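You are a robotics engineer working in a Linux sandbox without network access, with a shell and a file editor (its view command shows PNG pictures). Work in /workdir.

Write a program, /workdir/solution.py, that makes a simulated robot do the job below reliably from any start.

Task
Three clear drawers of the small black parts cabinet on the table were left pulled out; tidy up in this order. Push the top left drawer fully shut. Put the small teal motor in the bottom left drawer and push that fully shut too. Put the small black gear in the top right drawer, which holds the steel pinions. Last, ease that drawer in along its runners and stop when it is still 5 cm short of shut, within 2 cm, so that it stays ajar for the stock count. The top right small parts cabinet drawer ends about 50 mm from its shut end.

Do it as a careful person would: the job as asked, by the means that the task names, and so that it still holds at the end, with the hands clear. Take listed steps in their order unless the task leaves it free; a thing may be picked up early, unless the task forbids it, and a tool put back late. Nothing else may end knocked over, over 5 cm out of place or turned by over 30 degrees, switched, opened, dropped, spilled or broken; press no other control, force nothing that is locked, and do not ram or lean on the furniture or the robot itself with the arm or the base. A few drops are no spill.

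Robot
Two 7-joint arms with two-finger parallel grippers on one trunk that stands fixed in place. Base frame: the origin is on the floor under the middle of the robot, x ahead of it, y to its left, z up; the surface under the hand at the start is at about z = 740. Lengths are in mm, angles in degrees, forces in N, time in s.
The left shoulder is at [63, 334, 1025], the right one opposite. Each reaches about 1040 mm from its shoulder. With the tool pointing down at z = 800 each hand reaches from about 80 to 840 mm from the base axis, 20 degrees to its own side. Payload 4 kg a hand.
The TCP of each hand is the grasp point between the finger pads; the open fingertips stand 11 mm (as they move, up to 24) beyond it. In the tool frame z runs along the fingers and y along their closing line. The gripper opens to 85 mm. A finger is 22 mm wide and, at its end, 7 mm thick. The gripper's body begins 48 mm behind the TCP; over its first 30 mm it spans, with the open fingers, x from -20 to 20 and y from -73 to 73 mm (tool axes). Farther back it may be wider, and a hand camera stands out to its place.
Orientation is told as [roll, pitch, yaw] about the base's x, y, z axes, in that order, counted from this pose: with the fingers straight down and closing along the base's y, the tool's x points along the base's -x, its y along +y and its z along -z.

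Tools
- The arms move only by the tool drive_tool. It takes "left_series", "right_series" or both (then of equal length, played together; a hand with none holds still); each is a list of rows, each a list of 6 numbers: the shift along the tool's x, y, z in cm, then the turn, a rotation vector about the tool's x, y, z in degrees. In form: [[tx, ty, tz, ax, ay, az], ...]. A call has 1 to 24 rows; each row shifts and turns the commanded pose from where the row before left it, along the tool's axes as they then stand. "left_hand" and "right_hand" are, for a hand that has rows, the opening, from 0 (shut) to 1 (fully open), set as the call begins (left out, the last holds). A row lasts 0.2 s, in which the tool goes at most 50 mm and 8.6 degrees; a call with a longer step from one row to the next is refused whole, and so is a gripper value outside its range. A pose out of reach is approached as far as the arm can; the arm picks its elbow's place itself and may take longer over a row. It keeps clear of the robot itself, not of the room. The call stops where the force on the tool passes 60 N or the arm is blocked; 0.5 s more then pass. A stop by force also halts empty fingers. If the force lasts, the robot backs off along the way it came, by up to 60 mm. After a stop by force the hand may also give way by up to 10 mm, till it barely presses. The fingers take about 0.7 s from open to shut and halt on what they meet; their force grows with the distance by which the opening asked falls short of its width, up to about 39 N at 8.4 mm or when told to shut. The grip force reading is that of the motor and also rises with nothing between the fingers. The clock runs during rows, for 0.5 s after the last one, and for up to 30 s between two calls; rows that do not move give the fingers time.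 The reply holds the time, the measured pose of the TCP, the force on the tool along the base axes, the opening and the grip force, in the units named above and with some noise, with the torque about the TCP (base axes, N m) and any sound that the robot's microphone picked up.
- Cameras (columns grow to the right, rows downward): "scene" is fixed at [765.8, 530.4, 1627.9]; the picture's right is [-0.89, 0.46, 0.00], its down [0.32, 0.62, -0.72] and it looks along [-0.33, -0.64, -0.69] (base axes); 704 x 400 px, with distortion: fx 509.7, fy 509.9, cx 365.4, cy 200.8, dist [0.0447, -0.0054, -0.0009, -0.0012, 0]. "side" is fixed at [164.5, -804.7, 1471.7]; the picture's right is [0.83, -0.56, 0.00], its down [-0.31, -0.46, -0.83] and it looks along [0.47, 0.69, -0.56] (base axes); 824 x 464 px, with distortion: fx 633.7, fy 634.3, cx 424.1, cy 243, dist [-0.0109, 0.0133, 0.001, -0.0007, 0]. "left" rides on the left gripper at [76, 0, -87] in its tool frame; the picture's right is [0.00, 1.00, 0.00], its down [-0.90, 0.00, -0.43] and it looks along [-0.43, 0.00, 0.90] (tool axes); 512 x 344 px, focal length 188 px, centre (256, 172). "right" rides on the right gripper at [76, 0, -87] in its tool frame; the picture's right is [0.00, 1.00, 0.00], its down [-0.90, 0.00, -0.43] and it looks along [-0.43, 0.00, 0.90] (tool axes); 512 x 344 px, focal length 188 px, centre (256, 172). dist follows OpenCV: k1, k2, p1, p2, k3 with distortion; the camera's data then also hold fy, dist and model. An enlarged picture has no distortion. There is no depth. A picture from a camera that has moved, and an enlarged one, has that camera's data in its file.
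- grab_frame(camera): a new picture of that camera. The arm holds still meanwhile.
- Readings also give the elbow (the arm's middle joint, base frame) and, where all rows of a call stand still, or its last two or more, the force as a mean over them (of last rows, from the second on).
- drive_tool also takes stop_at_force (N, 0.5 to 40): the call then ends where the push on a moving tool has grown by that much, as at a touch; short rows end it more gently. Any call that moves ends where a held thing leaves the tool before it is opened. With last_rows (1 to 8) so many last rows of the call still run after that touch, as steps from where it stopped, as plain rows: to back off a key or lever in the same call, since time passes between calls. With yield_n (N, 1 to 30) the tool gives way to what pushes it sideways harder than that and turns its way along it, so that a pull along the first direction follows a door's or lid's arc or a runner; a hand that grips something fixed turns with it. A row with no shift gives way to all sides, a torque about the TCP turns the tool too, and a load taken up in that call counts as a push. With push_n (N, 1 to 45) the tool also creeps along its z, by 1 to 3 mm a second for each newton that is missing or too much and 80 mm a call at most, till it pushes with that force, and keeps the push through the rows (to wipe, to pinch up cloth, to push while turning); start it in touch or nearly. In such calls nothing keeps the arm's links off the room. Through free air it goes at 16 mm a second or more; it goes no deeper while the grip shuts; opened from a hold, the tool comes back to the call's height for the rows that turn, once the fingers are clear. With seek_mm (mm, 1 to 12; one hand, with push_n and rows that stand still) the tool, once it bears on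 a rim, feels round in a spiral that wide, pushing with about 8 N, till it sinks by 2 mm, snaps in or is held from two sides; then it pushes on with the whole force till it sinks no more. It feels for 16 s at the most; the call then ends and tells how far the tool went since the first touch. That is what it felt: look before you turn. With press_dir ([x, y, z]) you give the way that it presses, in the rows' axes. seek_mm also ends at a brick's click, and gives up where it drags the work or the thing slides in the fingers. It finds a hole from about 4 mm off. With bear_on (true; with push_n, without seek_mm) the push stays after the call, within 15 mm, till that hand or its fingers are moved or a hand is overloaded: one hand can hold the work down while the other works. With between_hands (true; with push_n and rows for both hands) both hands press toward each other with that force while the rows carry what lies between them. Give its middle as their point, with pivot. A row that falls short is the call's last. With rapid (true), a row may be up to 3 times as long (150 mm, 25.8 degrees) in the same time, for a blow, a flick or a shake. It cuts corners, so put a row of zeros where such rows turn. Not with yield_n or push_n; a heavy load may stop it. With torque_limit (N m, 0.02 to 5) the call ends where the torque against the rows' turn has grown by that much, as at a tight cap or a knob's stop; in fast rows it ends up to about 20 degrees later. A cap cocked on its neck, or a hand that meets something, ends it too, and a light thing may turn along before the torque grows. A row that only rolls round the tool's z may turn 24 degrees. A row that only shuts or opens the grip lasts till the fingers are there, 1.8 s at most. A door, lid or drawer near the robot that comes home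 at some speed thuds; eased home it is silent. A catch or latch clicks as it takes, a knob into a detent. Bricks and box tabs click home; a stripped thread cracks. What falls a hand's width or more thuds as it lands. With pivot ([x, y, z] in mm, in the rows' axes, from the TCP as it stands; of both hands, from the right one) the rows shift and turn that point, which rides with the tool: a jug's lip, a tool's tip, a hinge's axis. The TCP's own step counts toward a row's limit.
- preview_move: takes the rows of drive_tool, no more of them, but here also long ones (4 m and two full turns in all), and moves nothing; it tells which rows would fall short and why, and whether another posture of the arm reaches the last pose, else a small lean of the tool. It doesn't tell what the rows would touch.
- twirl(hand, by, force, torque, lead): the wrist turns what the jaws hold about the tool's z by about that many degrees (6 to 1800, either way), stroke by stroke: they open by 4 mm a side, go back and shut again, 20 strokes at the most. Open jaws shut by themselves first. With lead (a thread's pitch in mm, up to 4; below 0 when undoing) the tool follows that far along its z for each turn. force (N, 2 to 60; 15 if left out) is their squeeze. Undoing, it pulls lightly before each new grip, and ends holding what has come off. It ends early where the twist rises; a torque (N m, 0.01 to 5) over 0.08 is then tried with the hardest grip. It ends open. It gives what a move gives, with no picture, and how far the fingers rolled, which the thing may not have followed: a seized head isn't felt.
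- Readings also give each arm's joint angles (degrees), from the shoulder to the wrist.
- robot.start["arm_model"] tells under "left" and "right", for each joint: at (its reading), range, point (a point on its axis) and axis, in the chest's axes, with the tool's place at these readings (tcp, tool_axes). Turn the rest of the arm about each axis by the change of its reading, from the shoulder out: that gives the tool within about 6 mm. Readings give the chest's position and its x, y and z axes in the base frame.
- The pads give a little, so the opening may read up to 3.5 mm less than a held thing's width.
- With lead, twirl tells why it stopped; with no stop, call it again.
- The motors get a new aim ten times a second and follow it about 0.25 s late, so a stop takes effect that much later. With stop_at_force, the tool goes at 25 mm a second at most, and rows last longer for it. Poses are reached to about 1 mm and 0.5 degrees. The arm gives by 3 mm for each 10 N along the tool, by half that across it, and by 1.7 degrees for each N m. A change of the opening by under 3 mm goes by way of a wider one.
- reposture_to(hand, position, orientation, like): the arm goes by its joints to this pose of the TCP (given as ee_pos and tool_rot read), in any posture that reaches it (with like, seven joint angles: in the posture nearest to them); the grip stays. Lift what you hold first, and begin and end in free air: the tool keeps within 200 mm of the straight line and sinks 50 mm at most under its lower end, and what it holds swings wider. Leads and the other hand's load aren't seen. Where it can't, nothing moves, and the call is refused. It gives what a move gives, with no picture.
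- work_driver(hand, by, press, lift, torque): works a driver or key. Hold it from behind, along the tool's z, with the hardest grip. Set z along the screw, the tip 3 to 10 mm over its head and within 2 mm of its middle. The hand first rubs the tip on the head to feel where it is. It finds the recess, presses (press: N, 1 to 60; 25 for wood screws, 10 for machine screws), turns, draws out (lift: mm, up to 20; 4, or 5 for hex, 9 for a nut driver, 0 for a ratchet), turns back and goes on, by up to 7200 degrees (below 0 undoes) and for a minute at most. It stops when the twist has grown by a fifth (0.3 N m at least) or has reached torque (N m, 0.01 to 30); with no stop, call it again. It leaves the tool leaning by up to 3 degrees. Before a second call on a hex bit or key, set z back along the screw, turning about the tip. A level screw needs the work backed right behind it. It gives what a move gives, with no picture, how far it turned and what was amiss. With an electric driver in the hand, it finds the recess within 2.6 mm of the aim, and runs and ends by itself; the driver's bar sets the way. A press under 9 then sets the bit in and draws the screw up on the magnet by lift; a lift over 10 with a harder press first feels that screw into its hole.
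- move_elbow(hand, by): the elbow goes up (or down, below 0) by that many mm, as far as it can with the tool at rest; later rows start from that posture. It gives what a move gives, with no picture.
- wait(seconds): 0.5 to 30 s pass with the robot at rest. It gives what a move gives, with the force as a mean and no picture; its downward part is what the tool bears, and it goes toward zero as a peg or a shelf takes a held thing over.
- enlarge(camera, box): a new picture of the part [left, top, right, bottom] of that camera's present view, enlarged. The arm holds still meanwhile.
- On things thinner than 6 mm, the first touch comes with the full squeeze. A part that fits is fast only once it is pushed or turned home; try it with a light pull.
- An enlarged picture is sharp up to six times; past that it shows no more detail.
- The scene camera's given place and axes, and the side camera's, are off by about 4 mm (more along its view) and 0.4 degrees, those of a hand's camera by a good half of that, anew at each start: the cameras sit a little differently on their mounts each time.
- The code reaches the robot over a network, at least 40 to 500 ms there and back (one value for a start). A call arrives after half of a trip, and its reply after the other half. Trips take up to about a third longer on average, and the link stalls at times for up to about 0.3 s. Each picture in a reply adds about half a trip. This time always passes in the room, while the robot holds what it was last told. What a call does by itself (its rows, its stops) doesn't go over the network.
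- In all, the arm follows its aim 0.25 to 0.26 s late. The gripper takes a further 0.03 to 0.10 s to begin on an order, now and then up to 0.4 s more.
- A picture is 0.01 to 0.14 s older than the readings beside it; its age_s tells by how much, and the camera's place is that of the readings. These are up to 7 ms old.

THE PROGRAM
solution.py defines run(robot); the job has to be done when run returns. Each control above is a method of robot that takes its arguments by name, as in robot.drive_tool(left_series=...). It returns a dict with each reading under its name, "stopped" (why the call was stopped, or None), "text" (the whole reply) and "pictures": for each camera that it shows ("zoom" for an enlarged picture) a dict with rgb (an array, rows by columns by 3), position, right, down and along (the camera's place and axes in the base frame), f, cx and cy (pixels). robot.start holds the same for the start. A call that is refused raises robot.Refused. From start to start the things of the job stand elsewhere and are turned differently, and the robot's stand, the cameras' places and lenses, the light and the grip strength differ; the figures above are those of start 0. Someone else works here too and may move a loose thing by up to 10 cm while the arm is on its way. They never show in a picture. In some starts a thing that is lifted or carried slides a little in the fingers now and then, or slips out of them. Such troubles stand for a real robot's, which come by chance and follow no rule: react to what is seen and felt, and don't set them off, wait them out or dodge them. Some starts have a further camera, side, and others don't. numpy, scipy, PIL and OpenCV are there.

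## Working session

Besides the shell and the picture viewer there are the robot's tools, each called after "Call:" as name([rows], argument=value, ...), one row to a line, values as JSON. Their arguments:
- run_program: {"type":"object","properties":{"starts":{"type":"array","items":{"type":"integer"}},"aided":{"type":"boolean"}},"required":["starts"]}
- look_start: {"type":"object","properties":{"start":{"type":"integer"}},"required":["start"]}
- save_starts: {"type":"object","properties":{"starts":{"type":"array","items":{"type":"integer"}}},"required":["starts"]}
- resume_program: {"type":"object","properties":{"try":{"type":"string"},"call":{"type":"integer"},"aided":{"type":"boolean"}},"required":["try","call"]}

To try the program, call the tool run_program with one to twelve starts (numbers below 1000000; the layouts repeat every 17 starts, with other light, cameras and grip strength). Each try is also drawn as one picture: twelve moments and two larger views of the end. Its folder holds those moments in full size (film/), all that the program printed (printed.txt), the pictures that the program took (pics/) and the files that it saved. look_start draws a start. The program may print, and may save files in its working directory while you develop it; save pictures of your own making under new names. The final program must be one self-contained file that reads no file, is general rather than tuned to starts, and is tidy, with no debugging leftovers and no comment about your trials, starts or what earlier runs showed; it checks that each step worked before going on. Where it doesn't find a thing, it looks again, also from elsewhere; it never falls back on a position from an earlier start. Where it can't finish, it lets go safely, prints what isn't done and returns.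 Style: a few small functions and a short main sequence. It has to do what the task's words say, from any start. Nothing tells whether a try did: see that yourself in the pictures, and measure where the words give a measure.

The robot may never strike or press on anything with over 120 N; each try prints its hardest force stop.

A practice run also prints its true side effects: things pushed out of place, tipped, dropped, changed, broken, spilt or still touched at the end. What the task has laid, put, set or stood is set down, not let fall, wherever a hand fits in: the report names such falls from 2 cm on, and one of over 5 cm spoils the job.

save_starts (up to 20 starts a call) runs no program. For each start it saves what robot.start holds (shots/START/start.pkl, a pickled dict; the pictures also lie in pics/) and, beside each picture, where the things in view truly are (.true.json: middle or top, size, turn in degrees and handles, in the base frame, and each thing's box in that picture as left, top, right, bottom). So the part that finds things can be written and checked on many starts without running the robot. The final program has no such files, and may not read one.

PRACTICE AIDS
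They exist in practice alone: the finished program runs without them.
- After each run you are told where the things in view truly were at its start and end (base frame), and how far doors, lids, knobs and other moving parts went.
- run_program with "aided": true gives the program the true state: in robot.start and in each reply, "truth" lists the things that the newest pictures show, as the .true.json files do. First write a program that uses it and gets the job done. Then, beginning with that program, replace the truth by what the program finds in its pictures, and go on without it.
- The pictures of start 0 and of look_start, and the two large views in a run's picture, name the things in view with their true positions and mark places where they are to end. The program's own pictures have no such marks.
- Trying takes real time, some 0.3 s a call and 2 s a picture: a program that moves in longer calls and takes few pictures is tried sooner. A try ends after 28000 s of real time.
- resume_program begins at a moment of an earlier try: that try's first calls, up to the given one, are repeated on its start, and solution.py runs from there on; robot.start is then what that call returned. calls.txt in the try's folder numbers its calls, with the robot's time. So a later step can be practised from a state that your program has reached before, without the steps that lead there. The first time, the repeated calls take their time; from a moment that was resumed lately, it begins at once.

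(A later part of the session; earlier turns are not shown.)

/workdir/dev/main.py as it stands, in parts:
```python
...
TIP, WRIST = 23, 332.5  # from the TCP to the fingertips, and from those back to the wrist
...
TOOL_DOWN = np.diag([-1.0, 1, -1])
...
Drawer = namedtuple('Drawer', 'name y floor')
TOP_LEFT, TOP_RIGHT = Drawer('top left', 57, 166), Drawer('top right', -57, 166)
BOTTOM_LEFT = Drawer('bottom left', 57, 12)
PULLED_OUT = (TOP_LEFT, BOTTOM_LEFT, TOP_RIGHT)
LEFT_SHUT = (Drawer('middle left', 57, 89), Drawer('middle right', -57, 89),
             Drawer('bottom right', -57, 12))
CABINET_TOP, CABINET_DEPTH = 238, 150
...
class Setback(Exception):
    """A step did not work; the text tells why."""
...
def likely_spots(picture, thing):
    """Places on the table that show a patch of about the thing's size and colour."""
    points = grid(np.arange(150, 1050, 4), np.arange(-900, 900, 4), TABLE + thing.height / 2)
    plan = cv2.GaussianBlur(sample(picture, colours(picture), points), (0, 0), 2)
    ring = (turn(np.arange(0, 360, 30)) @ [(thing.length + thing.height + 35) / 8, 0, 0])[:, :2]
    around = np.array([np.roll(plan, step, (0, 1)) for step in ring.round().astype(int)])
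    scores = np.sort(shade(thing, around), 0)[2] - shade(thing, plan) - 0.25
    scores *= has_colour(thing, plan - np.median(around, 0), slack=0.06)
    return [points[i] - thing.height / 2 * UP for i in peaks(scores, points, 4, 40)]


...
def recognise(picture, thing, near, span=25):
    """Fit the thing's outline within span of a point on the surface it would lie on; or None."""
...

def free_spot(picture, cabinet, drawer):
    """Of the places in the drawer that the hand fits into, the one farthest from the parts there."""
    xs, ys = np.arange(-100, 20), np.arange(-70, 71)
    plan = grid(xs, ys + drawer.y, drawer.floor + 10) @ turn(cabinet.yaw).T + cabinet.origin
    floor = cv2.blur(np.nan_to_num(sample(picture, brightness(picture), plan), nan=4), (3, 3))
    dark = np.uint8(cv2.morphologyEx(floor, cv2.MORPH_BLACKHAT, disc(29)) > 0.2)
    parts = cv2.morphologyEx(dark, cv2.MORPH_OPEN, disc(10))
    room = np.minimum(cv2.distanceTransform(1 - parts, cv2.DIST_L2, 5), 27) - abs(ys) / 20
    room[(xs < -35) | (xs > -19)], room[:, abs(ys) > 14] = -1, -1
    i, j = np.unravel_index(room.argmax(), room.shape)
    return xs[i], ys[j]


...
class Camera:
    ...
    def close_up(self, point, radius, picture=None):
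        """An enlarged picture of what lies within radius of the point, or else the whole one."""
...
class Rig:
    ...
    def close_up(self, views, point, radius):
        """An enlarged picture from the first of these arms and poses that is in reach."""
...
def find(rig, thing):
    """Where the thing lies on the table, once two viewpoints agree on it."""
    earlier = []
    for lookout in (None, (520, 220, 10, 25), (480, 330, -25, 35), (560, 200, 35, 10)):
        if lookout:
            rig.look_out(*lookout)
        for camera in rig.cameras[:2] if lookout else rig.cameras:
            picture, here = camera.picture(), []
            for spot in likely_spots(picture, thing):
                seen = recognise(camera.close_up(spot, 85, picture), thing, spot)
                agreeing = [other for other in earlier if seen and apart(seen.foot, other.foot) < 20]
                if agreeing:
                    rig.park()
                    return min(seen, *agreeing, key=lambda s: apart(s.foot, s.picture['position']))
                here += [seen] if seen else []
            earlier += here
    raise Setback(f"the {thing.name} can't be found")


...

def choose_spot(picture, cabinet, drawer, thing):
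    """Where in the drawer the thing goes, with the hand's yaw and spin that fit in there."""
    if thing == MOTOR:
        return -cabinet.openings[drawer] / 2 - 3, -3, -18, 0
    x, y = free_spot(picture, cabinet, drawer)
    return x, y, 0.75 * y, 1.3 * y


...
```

```bash
cd /workdir; python - <<'E'
s=open('dev/main.py').read()
def rep(a,b):
    global s
    assert s.count(a)==1,a
    s=s.replace(a,b)
rep("Drawer('top left', 57, 166), Drawer('top right', -57, 166)","Drawer('top left', 57, 166.5), Drawer('top right', -57, 166.5)")
rep("Drawer('bottom left', 57, 12)","Drawer('bottom left', 57, 11.5)")
rep("Drawer('bottom right', -57, 12)","Drawer('bottom right', -57, 11.5)")
rep("points), (0, 0), 2)","points), (0, 0), thing.length / 18)")
rep("seen = recognise(camera.close_up(spot, 85, picture), thing, spot)","seen = recognise(camera.close_up(spot, 85, picture), thing, spot, span=30)")
rep("def free_spot(picture, cabinet, drawer):","def free_spot(picture, cabinet, drawer, aside):")
rep("""27) - abs(ys) / 20
    room[(xs < -35) | (xs > -19)], room[:, abs(ys) > 14] = -1, -1""","""27) + abs(ys) / 10
    room[(xs < -35) | (xs > -21)], room[:, abs(ys) > aside] = -1, -1""")
rep("def choose_spot(picture, cabinet, drawer, thing):","def choose_spot(picture, cabinet, drawer, thing, attempt):")
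rep("x, y = free_spot(picture, cabinet, drawer)","x, y = free_spot(picture, cabinet, drawer, aside=13 - 3 * (attempt % 4))")
rep("choose_spot(picture, cabinet, drawer, thing)\n","choose_spot(picture, cabinet, drawer, thing, attempt)\n")
open('dev/main.py','w').write(s)
E
cat > dev/harness.py <<'E'


# ---- development harness
import time as _time, pickle as _pickle, traceback as _tb
_log = open('log.txt', 'w'); _T = {}; _last = {}
def _p(*a): _log.write(' '.join(map(str, a)) + '\n'); _log.flush()
def _r(a, n=1): return np.round(np.asarray(a, float), n).tolist()
_NAME = {'motor': 'spare motor', 'gear': 'small spur gear'}
class _Proxy:
    def __init__(s, robot): s._robot = robot; s.start = robot.start; s.Refused = robot.Refused; s.n = 0; s.note(robot.start)
    def note(s, r):
        for t in r.get('truth', []): _T[t['name']] = t
    def __getattr__(s, name):
        def call(**kw):
            s.n += 1; _last['n'] = s.n
            try: r = getattr(s._robot, name)(**kw)
            except s.Refused as e: _p(f'  #{s.n} REFUSED', name, e); raise
            s.note(r)
            if name == 'preview_move':
                if 'every row is in reach' not in r['text']: _p(f'  #{s.n} preview', r['text'][:200])
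            elif name in ('drive_tool', 'reposture_to'):
                h = kw.get('hand') or ('left' if 'left_series' in kw else 'right')
                R = Rotation.from_euler('xyz', r[h + '_tool_rot'], degrees=True).as_matrix() @ TOOL_DOWN
                _p(f"  #{s.n} t={r['time_s']} {h[0]}", 'park' if name[0] == 'r' else ('grip' if h + '_hand' in kw else 'feel' if 'stop_at_force' in kw else 'go'), _r(r[h + '_ee_pos'] + TIP * R[:, 2]), 'gap', r[h + '_finger_gap'],
                   'j', np.round(r[h + '_joint angles']).astype(int).tolist(), 'elb', round(r[h + '_elbow'][2]), (r['stopped'] or '').replace('the force on the tool changed by as much as was asked', 'touch').split(';')[0], r.get('heard') or '')
            return r
        return call
def _wrap(name, show):
    f = globals()[name]
    def g(*a, **k):
        t = _time.process_time(); r = f(*a, **k); _p(f"{name}[#{_last.get('n')} {_time.process_time() - t:.1f}s]", show(r, *a, **k)); return r
    globals()[name] = g
def _cab(c): return f"{_r(c.origin[:2])} yaw {c.yaw} {c.openings and _r(list(c.openings.values()))}"
def _true(thing): t = _T.get(_NAME[thing.name]); return t and (t['centre'], t['yaw'], t['tilt'])
_wrap('mount_error', lambda r, *a: _r(r))
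_wrap('cabinet_guesses', lambda r, *a: [_cab(c) for c in r])
_wrap('read_labels', lambda r, *a: (_cab(r[0]), _r(list(r[1].values()), 2), [_T[n].get('now') for n in (d.name + ' small parts cabinet drawer' for d in PULLED_OUT) if n in _T]))
_wrap('recognise', lambda r, p, th, near, **k: (th.name, 'near', _r(near, 0), r and (_r(r.foot), float(r.yaw)), _true(th)))
_wrap('choose_spot', lambda r, *a: _r(r))
_wrap('plan_grasp', lambda r, *a: (r[0].hand, 'az', round(np.degrees(np.arctan2(r[1][1, 2], r[1][0, 2]))), 'lean', round(np.degrees(np.arccos(-r[1][2, 2]))), 'tilt', round(np.degrees(np.arccos(-r[2][0][1][2, 2]))), 'down', _r(r[2][-1][0])))
def _init(self, text): Exception.__init__(self, text); _p('SETBACK', text)
Setback.__init__ = _init
_run = run
def run(robot):
    try: _run(_Proxy(robot))
    except Exception: _p(_tb.format_exc()); raise
E
cat dev/main.py dev/harness.py > solution.py; python -c "
import os; os.chdir('/tmp'); import sys; sys.path.insert(0,'/workdir'); import solution"; wc dev/main.py
```

```text
  662  3788 30317 dev/main.py
```

Call:
run_program(starts=[34,42], aided=true)

```text
start 34: the program ran to its end; ended at 259 s after 195 calls; force stops 0; side effects: gear was dropped, not set down; small spur gear was let fall 24 cm into its place; picture: runs/008_start34/film.png
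truly, at the start (base frame, mm): top left small parts cabinet drawer middle [820.0, -223.0, 925.0], slid to 80.0 (shut 0.0, open 117.0); spare motor middle [415.0, 153.0, 756.0], turned -9.0 degrees; bottom left small parts cabinet drawer inside top [791.0, -223.0, 752.0], turned -90.0 degrees; bottom left small parts cabinet drawer middle [790.0, -223.0, 770.0], slid to 110.0 (shut 0.0, open 117.0); small spur gear middle [361.0, -146.0, 746.0], turned -40.0 degrees; top right small parts cabinet drawer inside top [791.0, -337.0, 906.0], turned -90.0 degrees; top right small parts cabinet drawer middle [790.0, -337.0, 925.0], slid to 110.0 (shut 0.0, open 117.0); parts scale tare button middle [524.0, -355.0, 759.0], slid to -0.0 (shut 0.0, open 2.0); pinion gear middle [748.0, -307.0, 912.0], turned 115.0 degrees; pinion gear middle [743.0, -338.0, 912.0], turned -9.0 degrees
truly, at the end (base frame, mm): top left small parts cabinet drawer middle [900.0, -223.0, 925.0], slid to -0.0 (shut 0.0, open 117.0); bottom left small parts cabinet drawer middle [900.0, -223.0, 770.0], slid to -0.0 (shut 0.0, open 117.0); small spur gear middle [647.0, -409.0, 746.0], turned -70.0 degrees; top right small parts cabinet drawer inside top [791.0, -337.0, 906.0], turned -90.0 degrees; top right small parts cabinet drawer middle [790.0, -337.0, 925.0], slid to 110.0 (shut 0.0, open 117.0)
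truly, parts that move: top left small parts cabinet drawer slides from 0 (shut) to 117 (open) mm: 80 at the start, -0 to 80 on the way, -0 at the end; bottom left small parts cabinet drawer slides from 0 (shut) to 117 (open) mm: 110 at the start, -0 to 110.1 on the way, -0 at the end; top right small parts cabinet drawer slides from 0 (shut) to 117 (open) mm: 110 at the start, 110 to 110 on the way, 110 at the end; parts scale tare button slides from 0 (shut) to 2 (open) mm: -0 at the start, -0 to -0 on the way, -0 at the end; middle left small parts cabinet drawer slides from 0 (shut) to 117 (open) mm: 0 at the start, 0 to 0 on the way, 0 at the end; light switch rocker turns from -7 (shut) to 7 (open) degrees: 7 at the start, 7 to 7 on the way, 7 at the end
Stopped: the gear can't be found. Not done: put the gear in the top right drawer; leave the top right drawer ajar

start 42: the program ran to its end; ended at 282 s after 168 calls; force stops 0; side effects: none; picture: runs/008_start42/film.png
truly, at the start (base frame, mm): top left small parts cabinet drawer middle [776.0, -454.0, 925.0], slid to 80.0 (shut 0.0, open 117.0); spare motor middle [476.0, -2.0, 756.0], turned -174.0 degrees; bottom left small parts cabinet drawer inside top [756.0, -434.0, 752.0], turned -135.0 degrees; bottom left small parts cabinet drawer middle [754.0, -433.0, 770.0], slid to 110.0 (shut 0.0, open 117.0); small spur gear middle [577.0, -106.0, 746.0], turned -177.0 degrees; top right small parts cabinet drawer inside top [675.0, -515.0, 906.0], turned -135.0 degrees; top right small parts cabinet drawer middle [674.0, -514.0, 925.0], slid to 110.0 (shut 0.0, open 117.0)
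truly, at the end (base frame, mm): top left small parts cabinet drawer middle [832.0, -511.0, 925.0], slid to -0.0 (shut 0.0, open 117.0); spare motor middle [820.0, -499.0, 768.0], turned 27.0 degrees; bottom left small parts cabinet drawer middle [832.0, -511.0, 770.0], slid to -0.0 (shut 0.0, open 117.0); small spur gear middle [719.0, -577.0, 913.0], turned 119.0 degrees; top right small parts cabinet drawer inside top [719.0, -559.0, 906.0], turned -135.0 degrees; top right small parts cabinet drawer middle [718.0, -558.0, 925.0], slid to 47.9 (shut 0.0, open 117.0)
truly, parts that move: top left small parts cabinet drawer slides from 0 (shut) to 117 (open) mm: 80 at the start, -0 to 80 on the way, -0 at the end; bottom left small parts cabinet drawer slides from 0 (shut) to 117 (open) mm: 110 at the start, -0 to 110 on the way, -0 at the end; top right small parts cabinet drawer slides from 0 (shut) to 117 (open) mm: 110 at the start, 47.9 to 110.2 on the way, 47.9 at the end; parts scale tare button slides from 0 (shut) to 2 (open) mm: -0 at the start, -0 to -0 on the way, -0 at the end; middle left small parts cabinet drawer slides from 0 (shut) to 117 (open) mm: 0 at the start, 0 to 0 on the way, 0 at the end; middle right small parts cabinet drawer slides from 0 (shut) to 117 (open) mm: 0 at the start, 0 to 0 on the way, 0 at the end; bottom right small parts cabinet drawer slides from 0 (shut) to 117 (open) mm: 0 at the start, 0 to 0 on the way, 0 at the end; light switch rocker turns from -7 (shut) to 7 (open) degrees: 7 at the start, 7 to 7 on the way, 7 at the end
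Done; the top right drawer is open by 47 mm.
```

```bash
cd /workdir; cut -c1-175 runs/008_start34/log.txt | awk '/^recognise.*None/{n++; if(n>14)next}1' | sed -n '1,200p' | grep -v " park \| grip " | tail -n +1 | head -130
```

```text
mount_error[#5 0.2s] [0.0, 2.4, 0.3]
mount_error[#6 0.1s] [-2.2, -0.1, 6.6]
  #7 t=18.9 l go [500.6, 330.1, 1269.9] gap 85.0 j [-3, -18, 12, 101, -29, 50, 40] elb 1426  
  #8 t=21.1 r go [500.0, -329.7, 1271.1] gap 85.2 j [-3, -18, 12, 101, -28, 50, 40] elb 1428  
cabinet_guesses[#12 0.9s] ['[835.0, -280.0] yaw 0 None', '[811.6, -648.2] yaw -5 None', '[835.0, -180.0] yaw 0 None']
read_labels[#13 1.6s] ('[844.9, -281.0] yaw -1.0 [95.5, 125.0, 124.0]', [0.02, 0.15, 0.07, 0.11], [80.0, 110.0, 110.0])
read_labels[#14 1.5s] ('[828.5, -278.0] yaw 0.5 [78.5, 108.5, 109.5]', [0.15, 0.3, 0.16, 0.38], [80.0, 110.0, 110.0])
  #20 t=39.5 r go [565.3, -339.7, 1002.3] gap 85.2 j [-7, 8, 3, 114, -30, 28, 137] elb 1440  
  #23 t=41.0 r go [565.1, -339.4, 1129.4] gap 85.2 j [-5, 2, 5, 96, -17, 51, 121] elb 1443  
read_labels[#25 1.6s] ('[831.5, -280.0] yaw 0.0 [79.0, 110.0, 110.0]', [0.39, 0.45, 0.3, 0.4], [80.0, 110.0, 110.0])
  #28 t=54.4 r go [624.8, -209.6, 1129.1] gap 0.1 j [16, 4, -7, 109, 54, 23, -65] elb 1444  
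  #29 t=56.7 r go [705.5, -212.8, 1000.9] gap 0.1 j [13, 24, -6, 111, 117, 18, -127] elb 1409  
  #30 t=58.1 r go [721.5, -212.2, 942.3] gap 0.1 j [7, 32, -14, 112, 132, 28, -140] elb 1383  
  #31 t=62.1 r feel [803.2, -209.0, 939.5] gap 0.1 j [12, 39, -4, 96, 121, 16, -128] elb 1352  
  #32 t=64.7 r feel [812.2, -209.2, 940.7] gap 0.1 j [11, 40, -5, 94, 121, 16, -128] elb 1346 stopped in row 10 (right hand): touch click
  #33 t=65.9 r go [787.6, -212.9, 941.1] gap 0.1 j [8, 38, -10, 99, 126, 21, -132] elb 1362  
  #34 t=68.9 r go [622.6, -210.3, 1130.1] gap 0.1 j [14, 4, -8, 109, 53, 23, -63] elb 1447  
  #38 t=79.8 r go [559.0, -339.1, 999.7] gap 85.2 j [-8, 7, 2, 116, -31, 28, 138] elb 1443  
  #41 t=81.3 r go [558.7, -339.5, 1130.0] gap 85.2 j [-6, 1, 4, 97, -18, 51, 122] elb 1445  
read_labels[#43 1.6s] ('[832.2, -280.5] yaw 0.0 [-0.5, 110.5, 110.0]', [0.89, 0.37, 0.27, 0.42], [-0.0, 110.0, 110.0])
  #45 t=93.1 r go [678.2, -222.1, 1046.6] gap 85.2 j [11, 23, -3, 82, 11, 47, -19] elb 1414  
  #48 t=94.4 r go [678.1, -223.7, 1129.9] gap 85.2 j [11, 21, -4, 69, 9, 61, -16] elb 1420  
recognise[#50 0.1s] ('motor', 'near', [774.0, -223.0, 752.0], None, ([415.0, 153.0, 756.0], -9.0, 0))
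recognise[#52 0.1s] ('motor', 'near', [414.0, 140.0, 740.0], ([414.5, 154.5, 740.0], 81.5), ([415.0, 153.0, 756.0], -9.0, 0))
recognise[#53 0.1s] ('motor', 'near', [422.0, 180.0, 740.0], ([414.5, 154.5, 740.0], 81.5), ([415.0, 153.0, 756.0], -9.0, 0))
recognise[#55 0.1s] ('motor', 'near', [414.0, 132.0, 740.0], ([416.5, 152.5, 740.0], 80.5), ([415.0, 153.0, 756.0], -9.0, 0))
choose_spot[#55 0.0s] [-58.2, -3.0, -18.0, 0.0]
plan_grasp[#56 0.0s] ('right', 'az', 82, 'lean', 20, 'tilt', 28, 'down', [780.2, -229.0, 770.7])
  #57 t=103.7 r go [415.8, 161.9, 978.4] gap 85.2 j [32, 33, -28, 77, 7, 55, 25] elb 1378  
  #59 t=106.8 r go [417.0, 164.3, 832.2] gap 64.2 j [34, 43, -24, 89, 10, 33, 24] elb 1336  
recognise[#61 0.0s] ('motor', 'near', [414.0, 154.0, 740.0], ([415.5, 152.5, 740.0], 73.5), ([415.0, 153.0, 756.0], -9.0, 0))
  #62 t=108.2 r go [418.9, 160.0, 813.7] gap 64.2 j [38, 43, -19, 92, 10, 28, 16] elb 1339  
  #63 t=111.6 r feel [416.5, 160.4, 757.0] gap 64.2 j [39, 48, -16, 95, 11, 21, 15] elb 1308  
recognise[#65 0.0s] ('motor', 'near', [416.0, 152.0, 740.0], ([414.5, 152.0, 740.0], 81.5), ([415.0, 153.0, 756.0], -9.0, 0))
  #67 t=115.2 r go [417.3, 160.3, 836.4] gap 38.4 j [38, 40, -19, 92, 9, 31, 15] elb 1347  
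  #68 t=118.6 r go [618.5, -175.7, 851.4] gap 38.4 j [47, 37, 32, 102, -2, 24, -41] elb 1357  
  #69 t=120.5 r go [780.1, -228.5, 852.5] gap 38.4 j [26, 50, 23, 72, -5, 36, -29] elb 1292  
  #70 t=122.1 r go [780.9, -229.0, 805.0] gap 38.4 j [26, 54, 23, 73, -5, 31, -30] elb 1271  
  #71 t=126.0 r feel [781.3, -228.4, 778.8] gap 38.4 j [25, 56, 22, 74, -6, 28, -30] elb 1257 stopped in row 16 (right hand): touch 
  #73 t=128.2 r go [780.3, -229.5, 804.7] gap 45.6 j [26, 54, 23, 73, -5, 31, -30] elb 1269  
  #74 t=130.6 r go [618.9, -175.7, 851.0] gap 45.6 j [48, 37, 32, 102, -1, 23, -42] elb 1358  
  #75 t=133.4 r go [620.2, -175.5, 1129.6] gap 45.6 j [48, 22, 36, 70, 4, 68, -36] elb 1414  
  #79 t=141.4 r go [678.8, -221.7, 1045.6] gap 85.2 j [12, 23, -2, 82, 11, 47, -19] elb 1413  
  #82 t=142.7 r go [679.3, -222.1, 1129.6] gap 85.2 j [11, 21, -3, 68, 9, 62, -16] elb 1414  
recognise[#84 0.1s] ('motor', 'near', [774.0, -223.0, 752.0], ([772.0, -226.0, 751.5], -20.5), ([776.0, -227.0, 768.0], -111.0, 0))
  #87 t=151.5 r go [622.0, -224.6, 1128.1] gap 0.1 j [8, 3, -13, 110, 55, 22, -65] elb 1444  
  #88 t=155.1 r go [673.2, -223.1, 848.5] gap 0.1 j [-2, 45, -26, 123, 147, 49, -151] elb 1326  
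  #89 t=157.2 r go [685.9, -221.5, 785.5] gap 0.1 j [-3, 56, -28, 120, 152, 57, -151] elb 1262  
  #90 t=162.8 r feel [802.0, -223.6, 784.9] gap 0.1 j [-3, 60, -25, 98, 147, 39, -141] elb 1238  
  #91 t=165.5 r feel [812.7, -223.0, 786.4] gap 0.1 j [-2, 60, -24, 96, 146, 38, -140] elb 1238 stopped in row 10 (right hand): touch click
  #92 t=166.7 r go [788.0, -223.3, 786.0] gap 0.1 j [-3, 59, -26, 101, 148, 42, -142] elb 1244  
  #93 t=170.5 r go [622.3, -222.0, 1128.9] gap 0.1 j [-7, 4, -29, 110, 57, 23, -66] elb 1445  
  #97 t=181.5 r go [559.5, -340.4, 1000.6] gap 85.2 j [-11, 7, -1, 115, -29, 28, 136] elb 1443  
  #100 t=183.0 r go [559.5, -339.2, 1129.4] gap 85.2 j [-9, 1, 1, 97, -17, 51, 121] elb 1447  
read_labels[#102 1.4s] ('[832.2, -280.5] yaw 0.0 [-0.5, 0.0, 110.0]', [0.84, 0.39, 0.49, 0.43], [-0.0, -0.0, 110.0])
  #104 t=194.4 r go [679.7, -339.8, 1048.0] gap 85.2 j [-2, 21, -1, 84, 0, 45, 1] elb 1419  
  #107 t=195.7 r go [679.6, -338.9, 1128.9] gap 85.2 j [-2, 19, -1, 71, 0, 59, 1] elb 1420  
recognise[#109 0.0s] ('gear', 'near', [775.0, -337.0, 906.0], None, ([361.0, -146.0, 746.0], -40.0, 0))
recognise[#111 0.0s] ('gear', 'near', [366.0, -144.0, 740.0], ([360.5, -146.0, 740.0], 4.0), ([361.0, -146.0, 746.0], -40.0, 0))
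recognise[#112 0.0s] ('gear', 'near', [550.0, 828.0, 740.0], None, ([361.0, -146.0, 746.0], -40.0, 0))
recognise[#114 0.0s] ('gear', 'near', [310.0, -828.0, 740.0], None, ([361.0, -146.0, 746.0], -40.0, 0))
recognise[#115 0.0s] ('gear', 'near', [366.0, -148.0, 740.0], ([360.5, -146.5, 740.0], 3.0), ([361.0, -146.0, 746.0], -40.0, 0))
choose_spot[#115 0.0s] [-21.0, -13.0, -9.8, -16.9]
plan_grasp[#116 0.0s] ('right', 'az', 62, 'lean', 16, 'tilt', 24, 'down', [818.8, -348.5, 914.8])
  #117 t=203.3 r go [362.0, -137.8, 966.8] gap 85.2 j [10, 2, -14, 118, -13, 48, 47] elb 1447  
  #119 t=205.8 r go [365.2, -138.8, 823.0] gap 64.3 j [9, 21, -16, 133, -16, 16, 53] elb 1420  
recognise[#121 0.0s] ('gear', 'near', [360.0, -146.0, 740.0], ([362.0, -146.5, 740.0], 0.0), ([361.0, -146.0, 746.0], -40.0, 0))
  #122 t=207.1 r go [365.6, -139.8, 801.5] gap 64.3 j [9, 24, -17, 134, -16, 10, 54] elb 1406  
  #123 t=210.5 r feel [367.5, -137.0, 746.4] gap 64.3 j [9, 35, -19, 136, -15, -2, 54] elb 1370  
recognise[#125 0.0s] ('gear', 'near', [362.0, -146.0, 740.0], ([362.0, -146.0, 740.0], -2.0), ([361.0, -146.0, 746.0], -40.0, 0))
  #127 t=214.1 r go [366.6, -138.2, 827.0] gap 38.5 j [9, 20, -16, 132, -15, 16, 52] elb 1419  
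  #128 t=217.5 r go [619.9, -319.6, 1004.4] gap 0.0 j [14, 19, 14, 93, 0, 46, 5] elb 1423 stopped in row 12 (right hand): the held thing left the tool thud
SETBACK the right hand did not get there (stopped in row 12 (right hand): the held thing left the tool; the commanded pose is now the measured one)
  #129 t=218.7 r go [619.2, -319.5, 1131.2] gap 0.0 j [14, 16, 14, 74, 0, 68, 6] elb 1430  
  #133 t=225.8 r go [679.2, -335.1, 1048.4] gap 85.1 j [4, 21, 6, 84, -4, 46, 4] elb 1420  
  #136 t=227.4 r go [678.8, -336.4, 1128.3] gap 85.1 j [3, 19, 7, 71, -4, 60, 3] elb 1421  
recognise[#138 0.0s] ('gear', 'near', [775.0, -337.0, 906.0], None, ([647.0, -409.0, 746.0], -70.0, 0))
recognise[#140 0.0s] ('gear', 'near', [550.0, 828.0, 740.0], None, ([647.0, -409.0, 746.0], -70.0, 0))
recognise[#142 0.0s] ('gear', 'near', [314.0, -832.0, 740.0], None, ([647.0, -409.0, 746.0], -70.0, 0))
recognise[#143 0.0s] ('gear', 'near', [446.0, -844.0, 740.0], None, ([647.0, -409.0, 746.0], -70.0, 0))
recognise[#144 0.0s] ('gear', 'near', [270.0, -688.0, 740.0], None, ([647.0, -409.0, 746.0], -70.0, 0))
recognise[#145 0.0s] ('gear', 'near', [406.0, -836.0, 740.0], None, ([647.0, -409.0, 746.0], -70.0, 0))
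recognise[#147 0.0s] ('gear', 'near', [182.0, -624.0, 740.0], None, ([647.0, -409.0, 746.0], -70.0, 0))
recognise[#148 0.0s] ('gear', 'near', [410.0, -452.0, 740.0], None, ([647.0, -409.0, 746.0], -70.0, 0))
recognise[#149 0.0s] ('gear', 'near', [1046.0, -472.0, 740.0], None, ([647.0, -409.0, 746.0], -70.0, 0))
recognise[#150 0.0s] ('gear', 'near', [766.0, -536.0, 740.0], None, ([647.0, -409.0, 746.0], -70.0, 0))
  #156 t=236.1 l go [520.5, 219.7, 1271.8] gap 85.0 j [10, 7, -6, 58, 3, 90, -5] elb 1444  
  #157 t=238.4 r go [519.0, -220.6, 1270.3] gap 85.1 j [13, 6, -2, 59, 2, 90, -4] elb 1443  
  #168 t=241.6 l go [479.8, 330.7, 1269.3] gap 85.0 j [10, -6, -6, 78, 21, 80, -39] elb 1444  
  #169 t=244.0 r go [481.2, -328.8, 1269.4] gap 85.1 j [13, -5, -4, 77, 23, 81, -41] elb 1445  
  #180 t=248.1 l go [556.0, 207.6, 1268.8] gap 85.0 j [8, 29, -13, 22, 5, 118, 16] elb 1392  
  #181 t=250.7 r go [554.9, -207.8, 1270.8] gap 85.1 j [12, 28, 3, 23, -6, 117, 18] elb 1397  
SETBACK the gear can't be found
```

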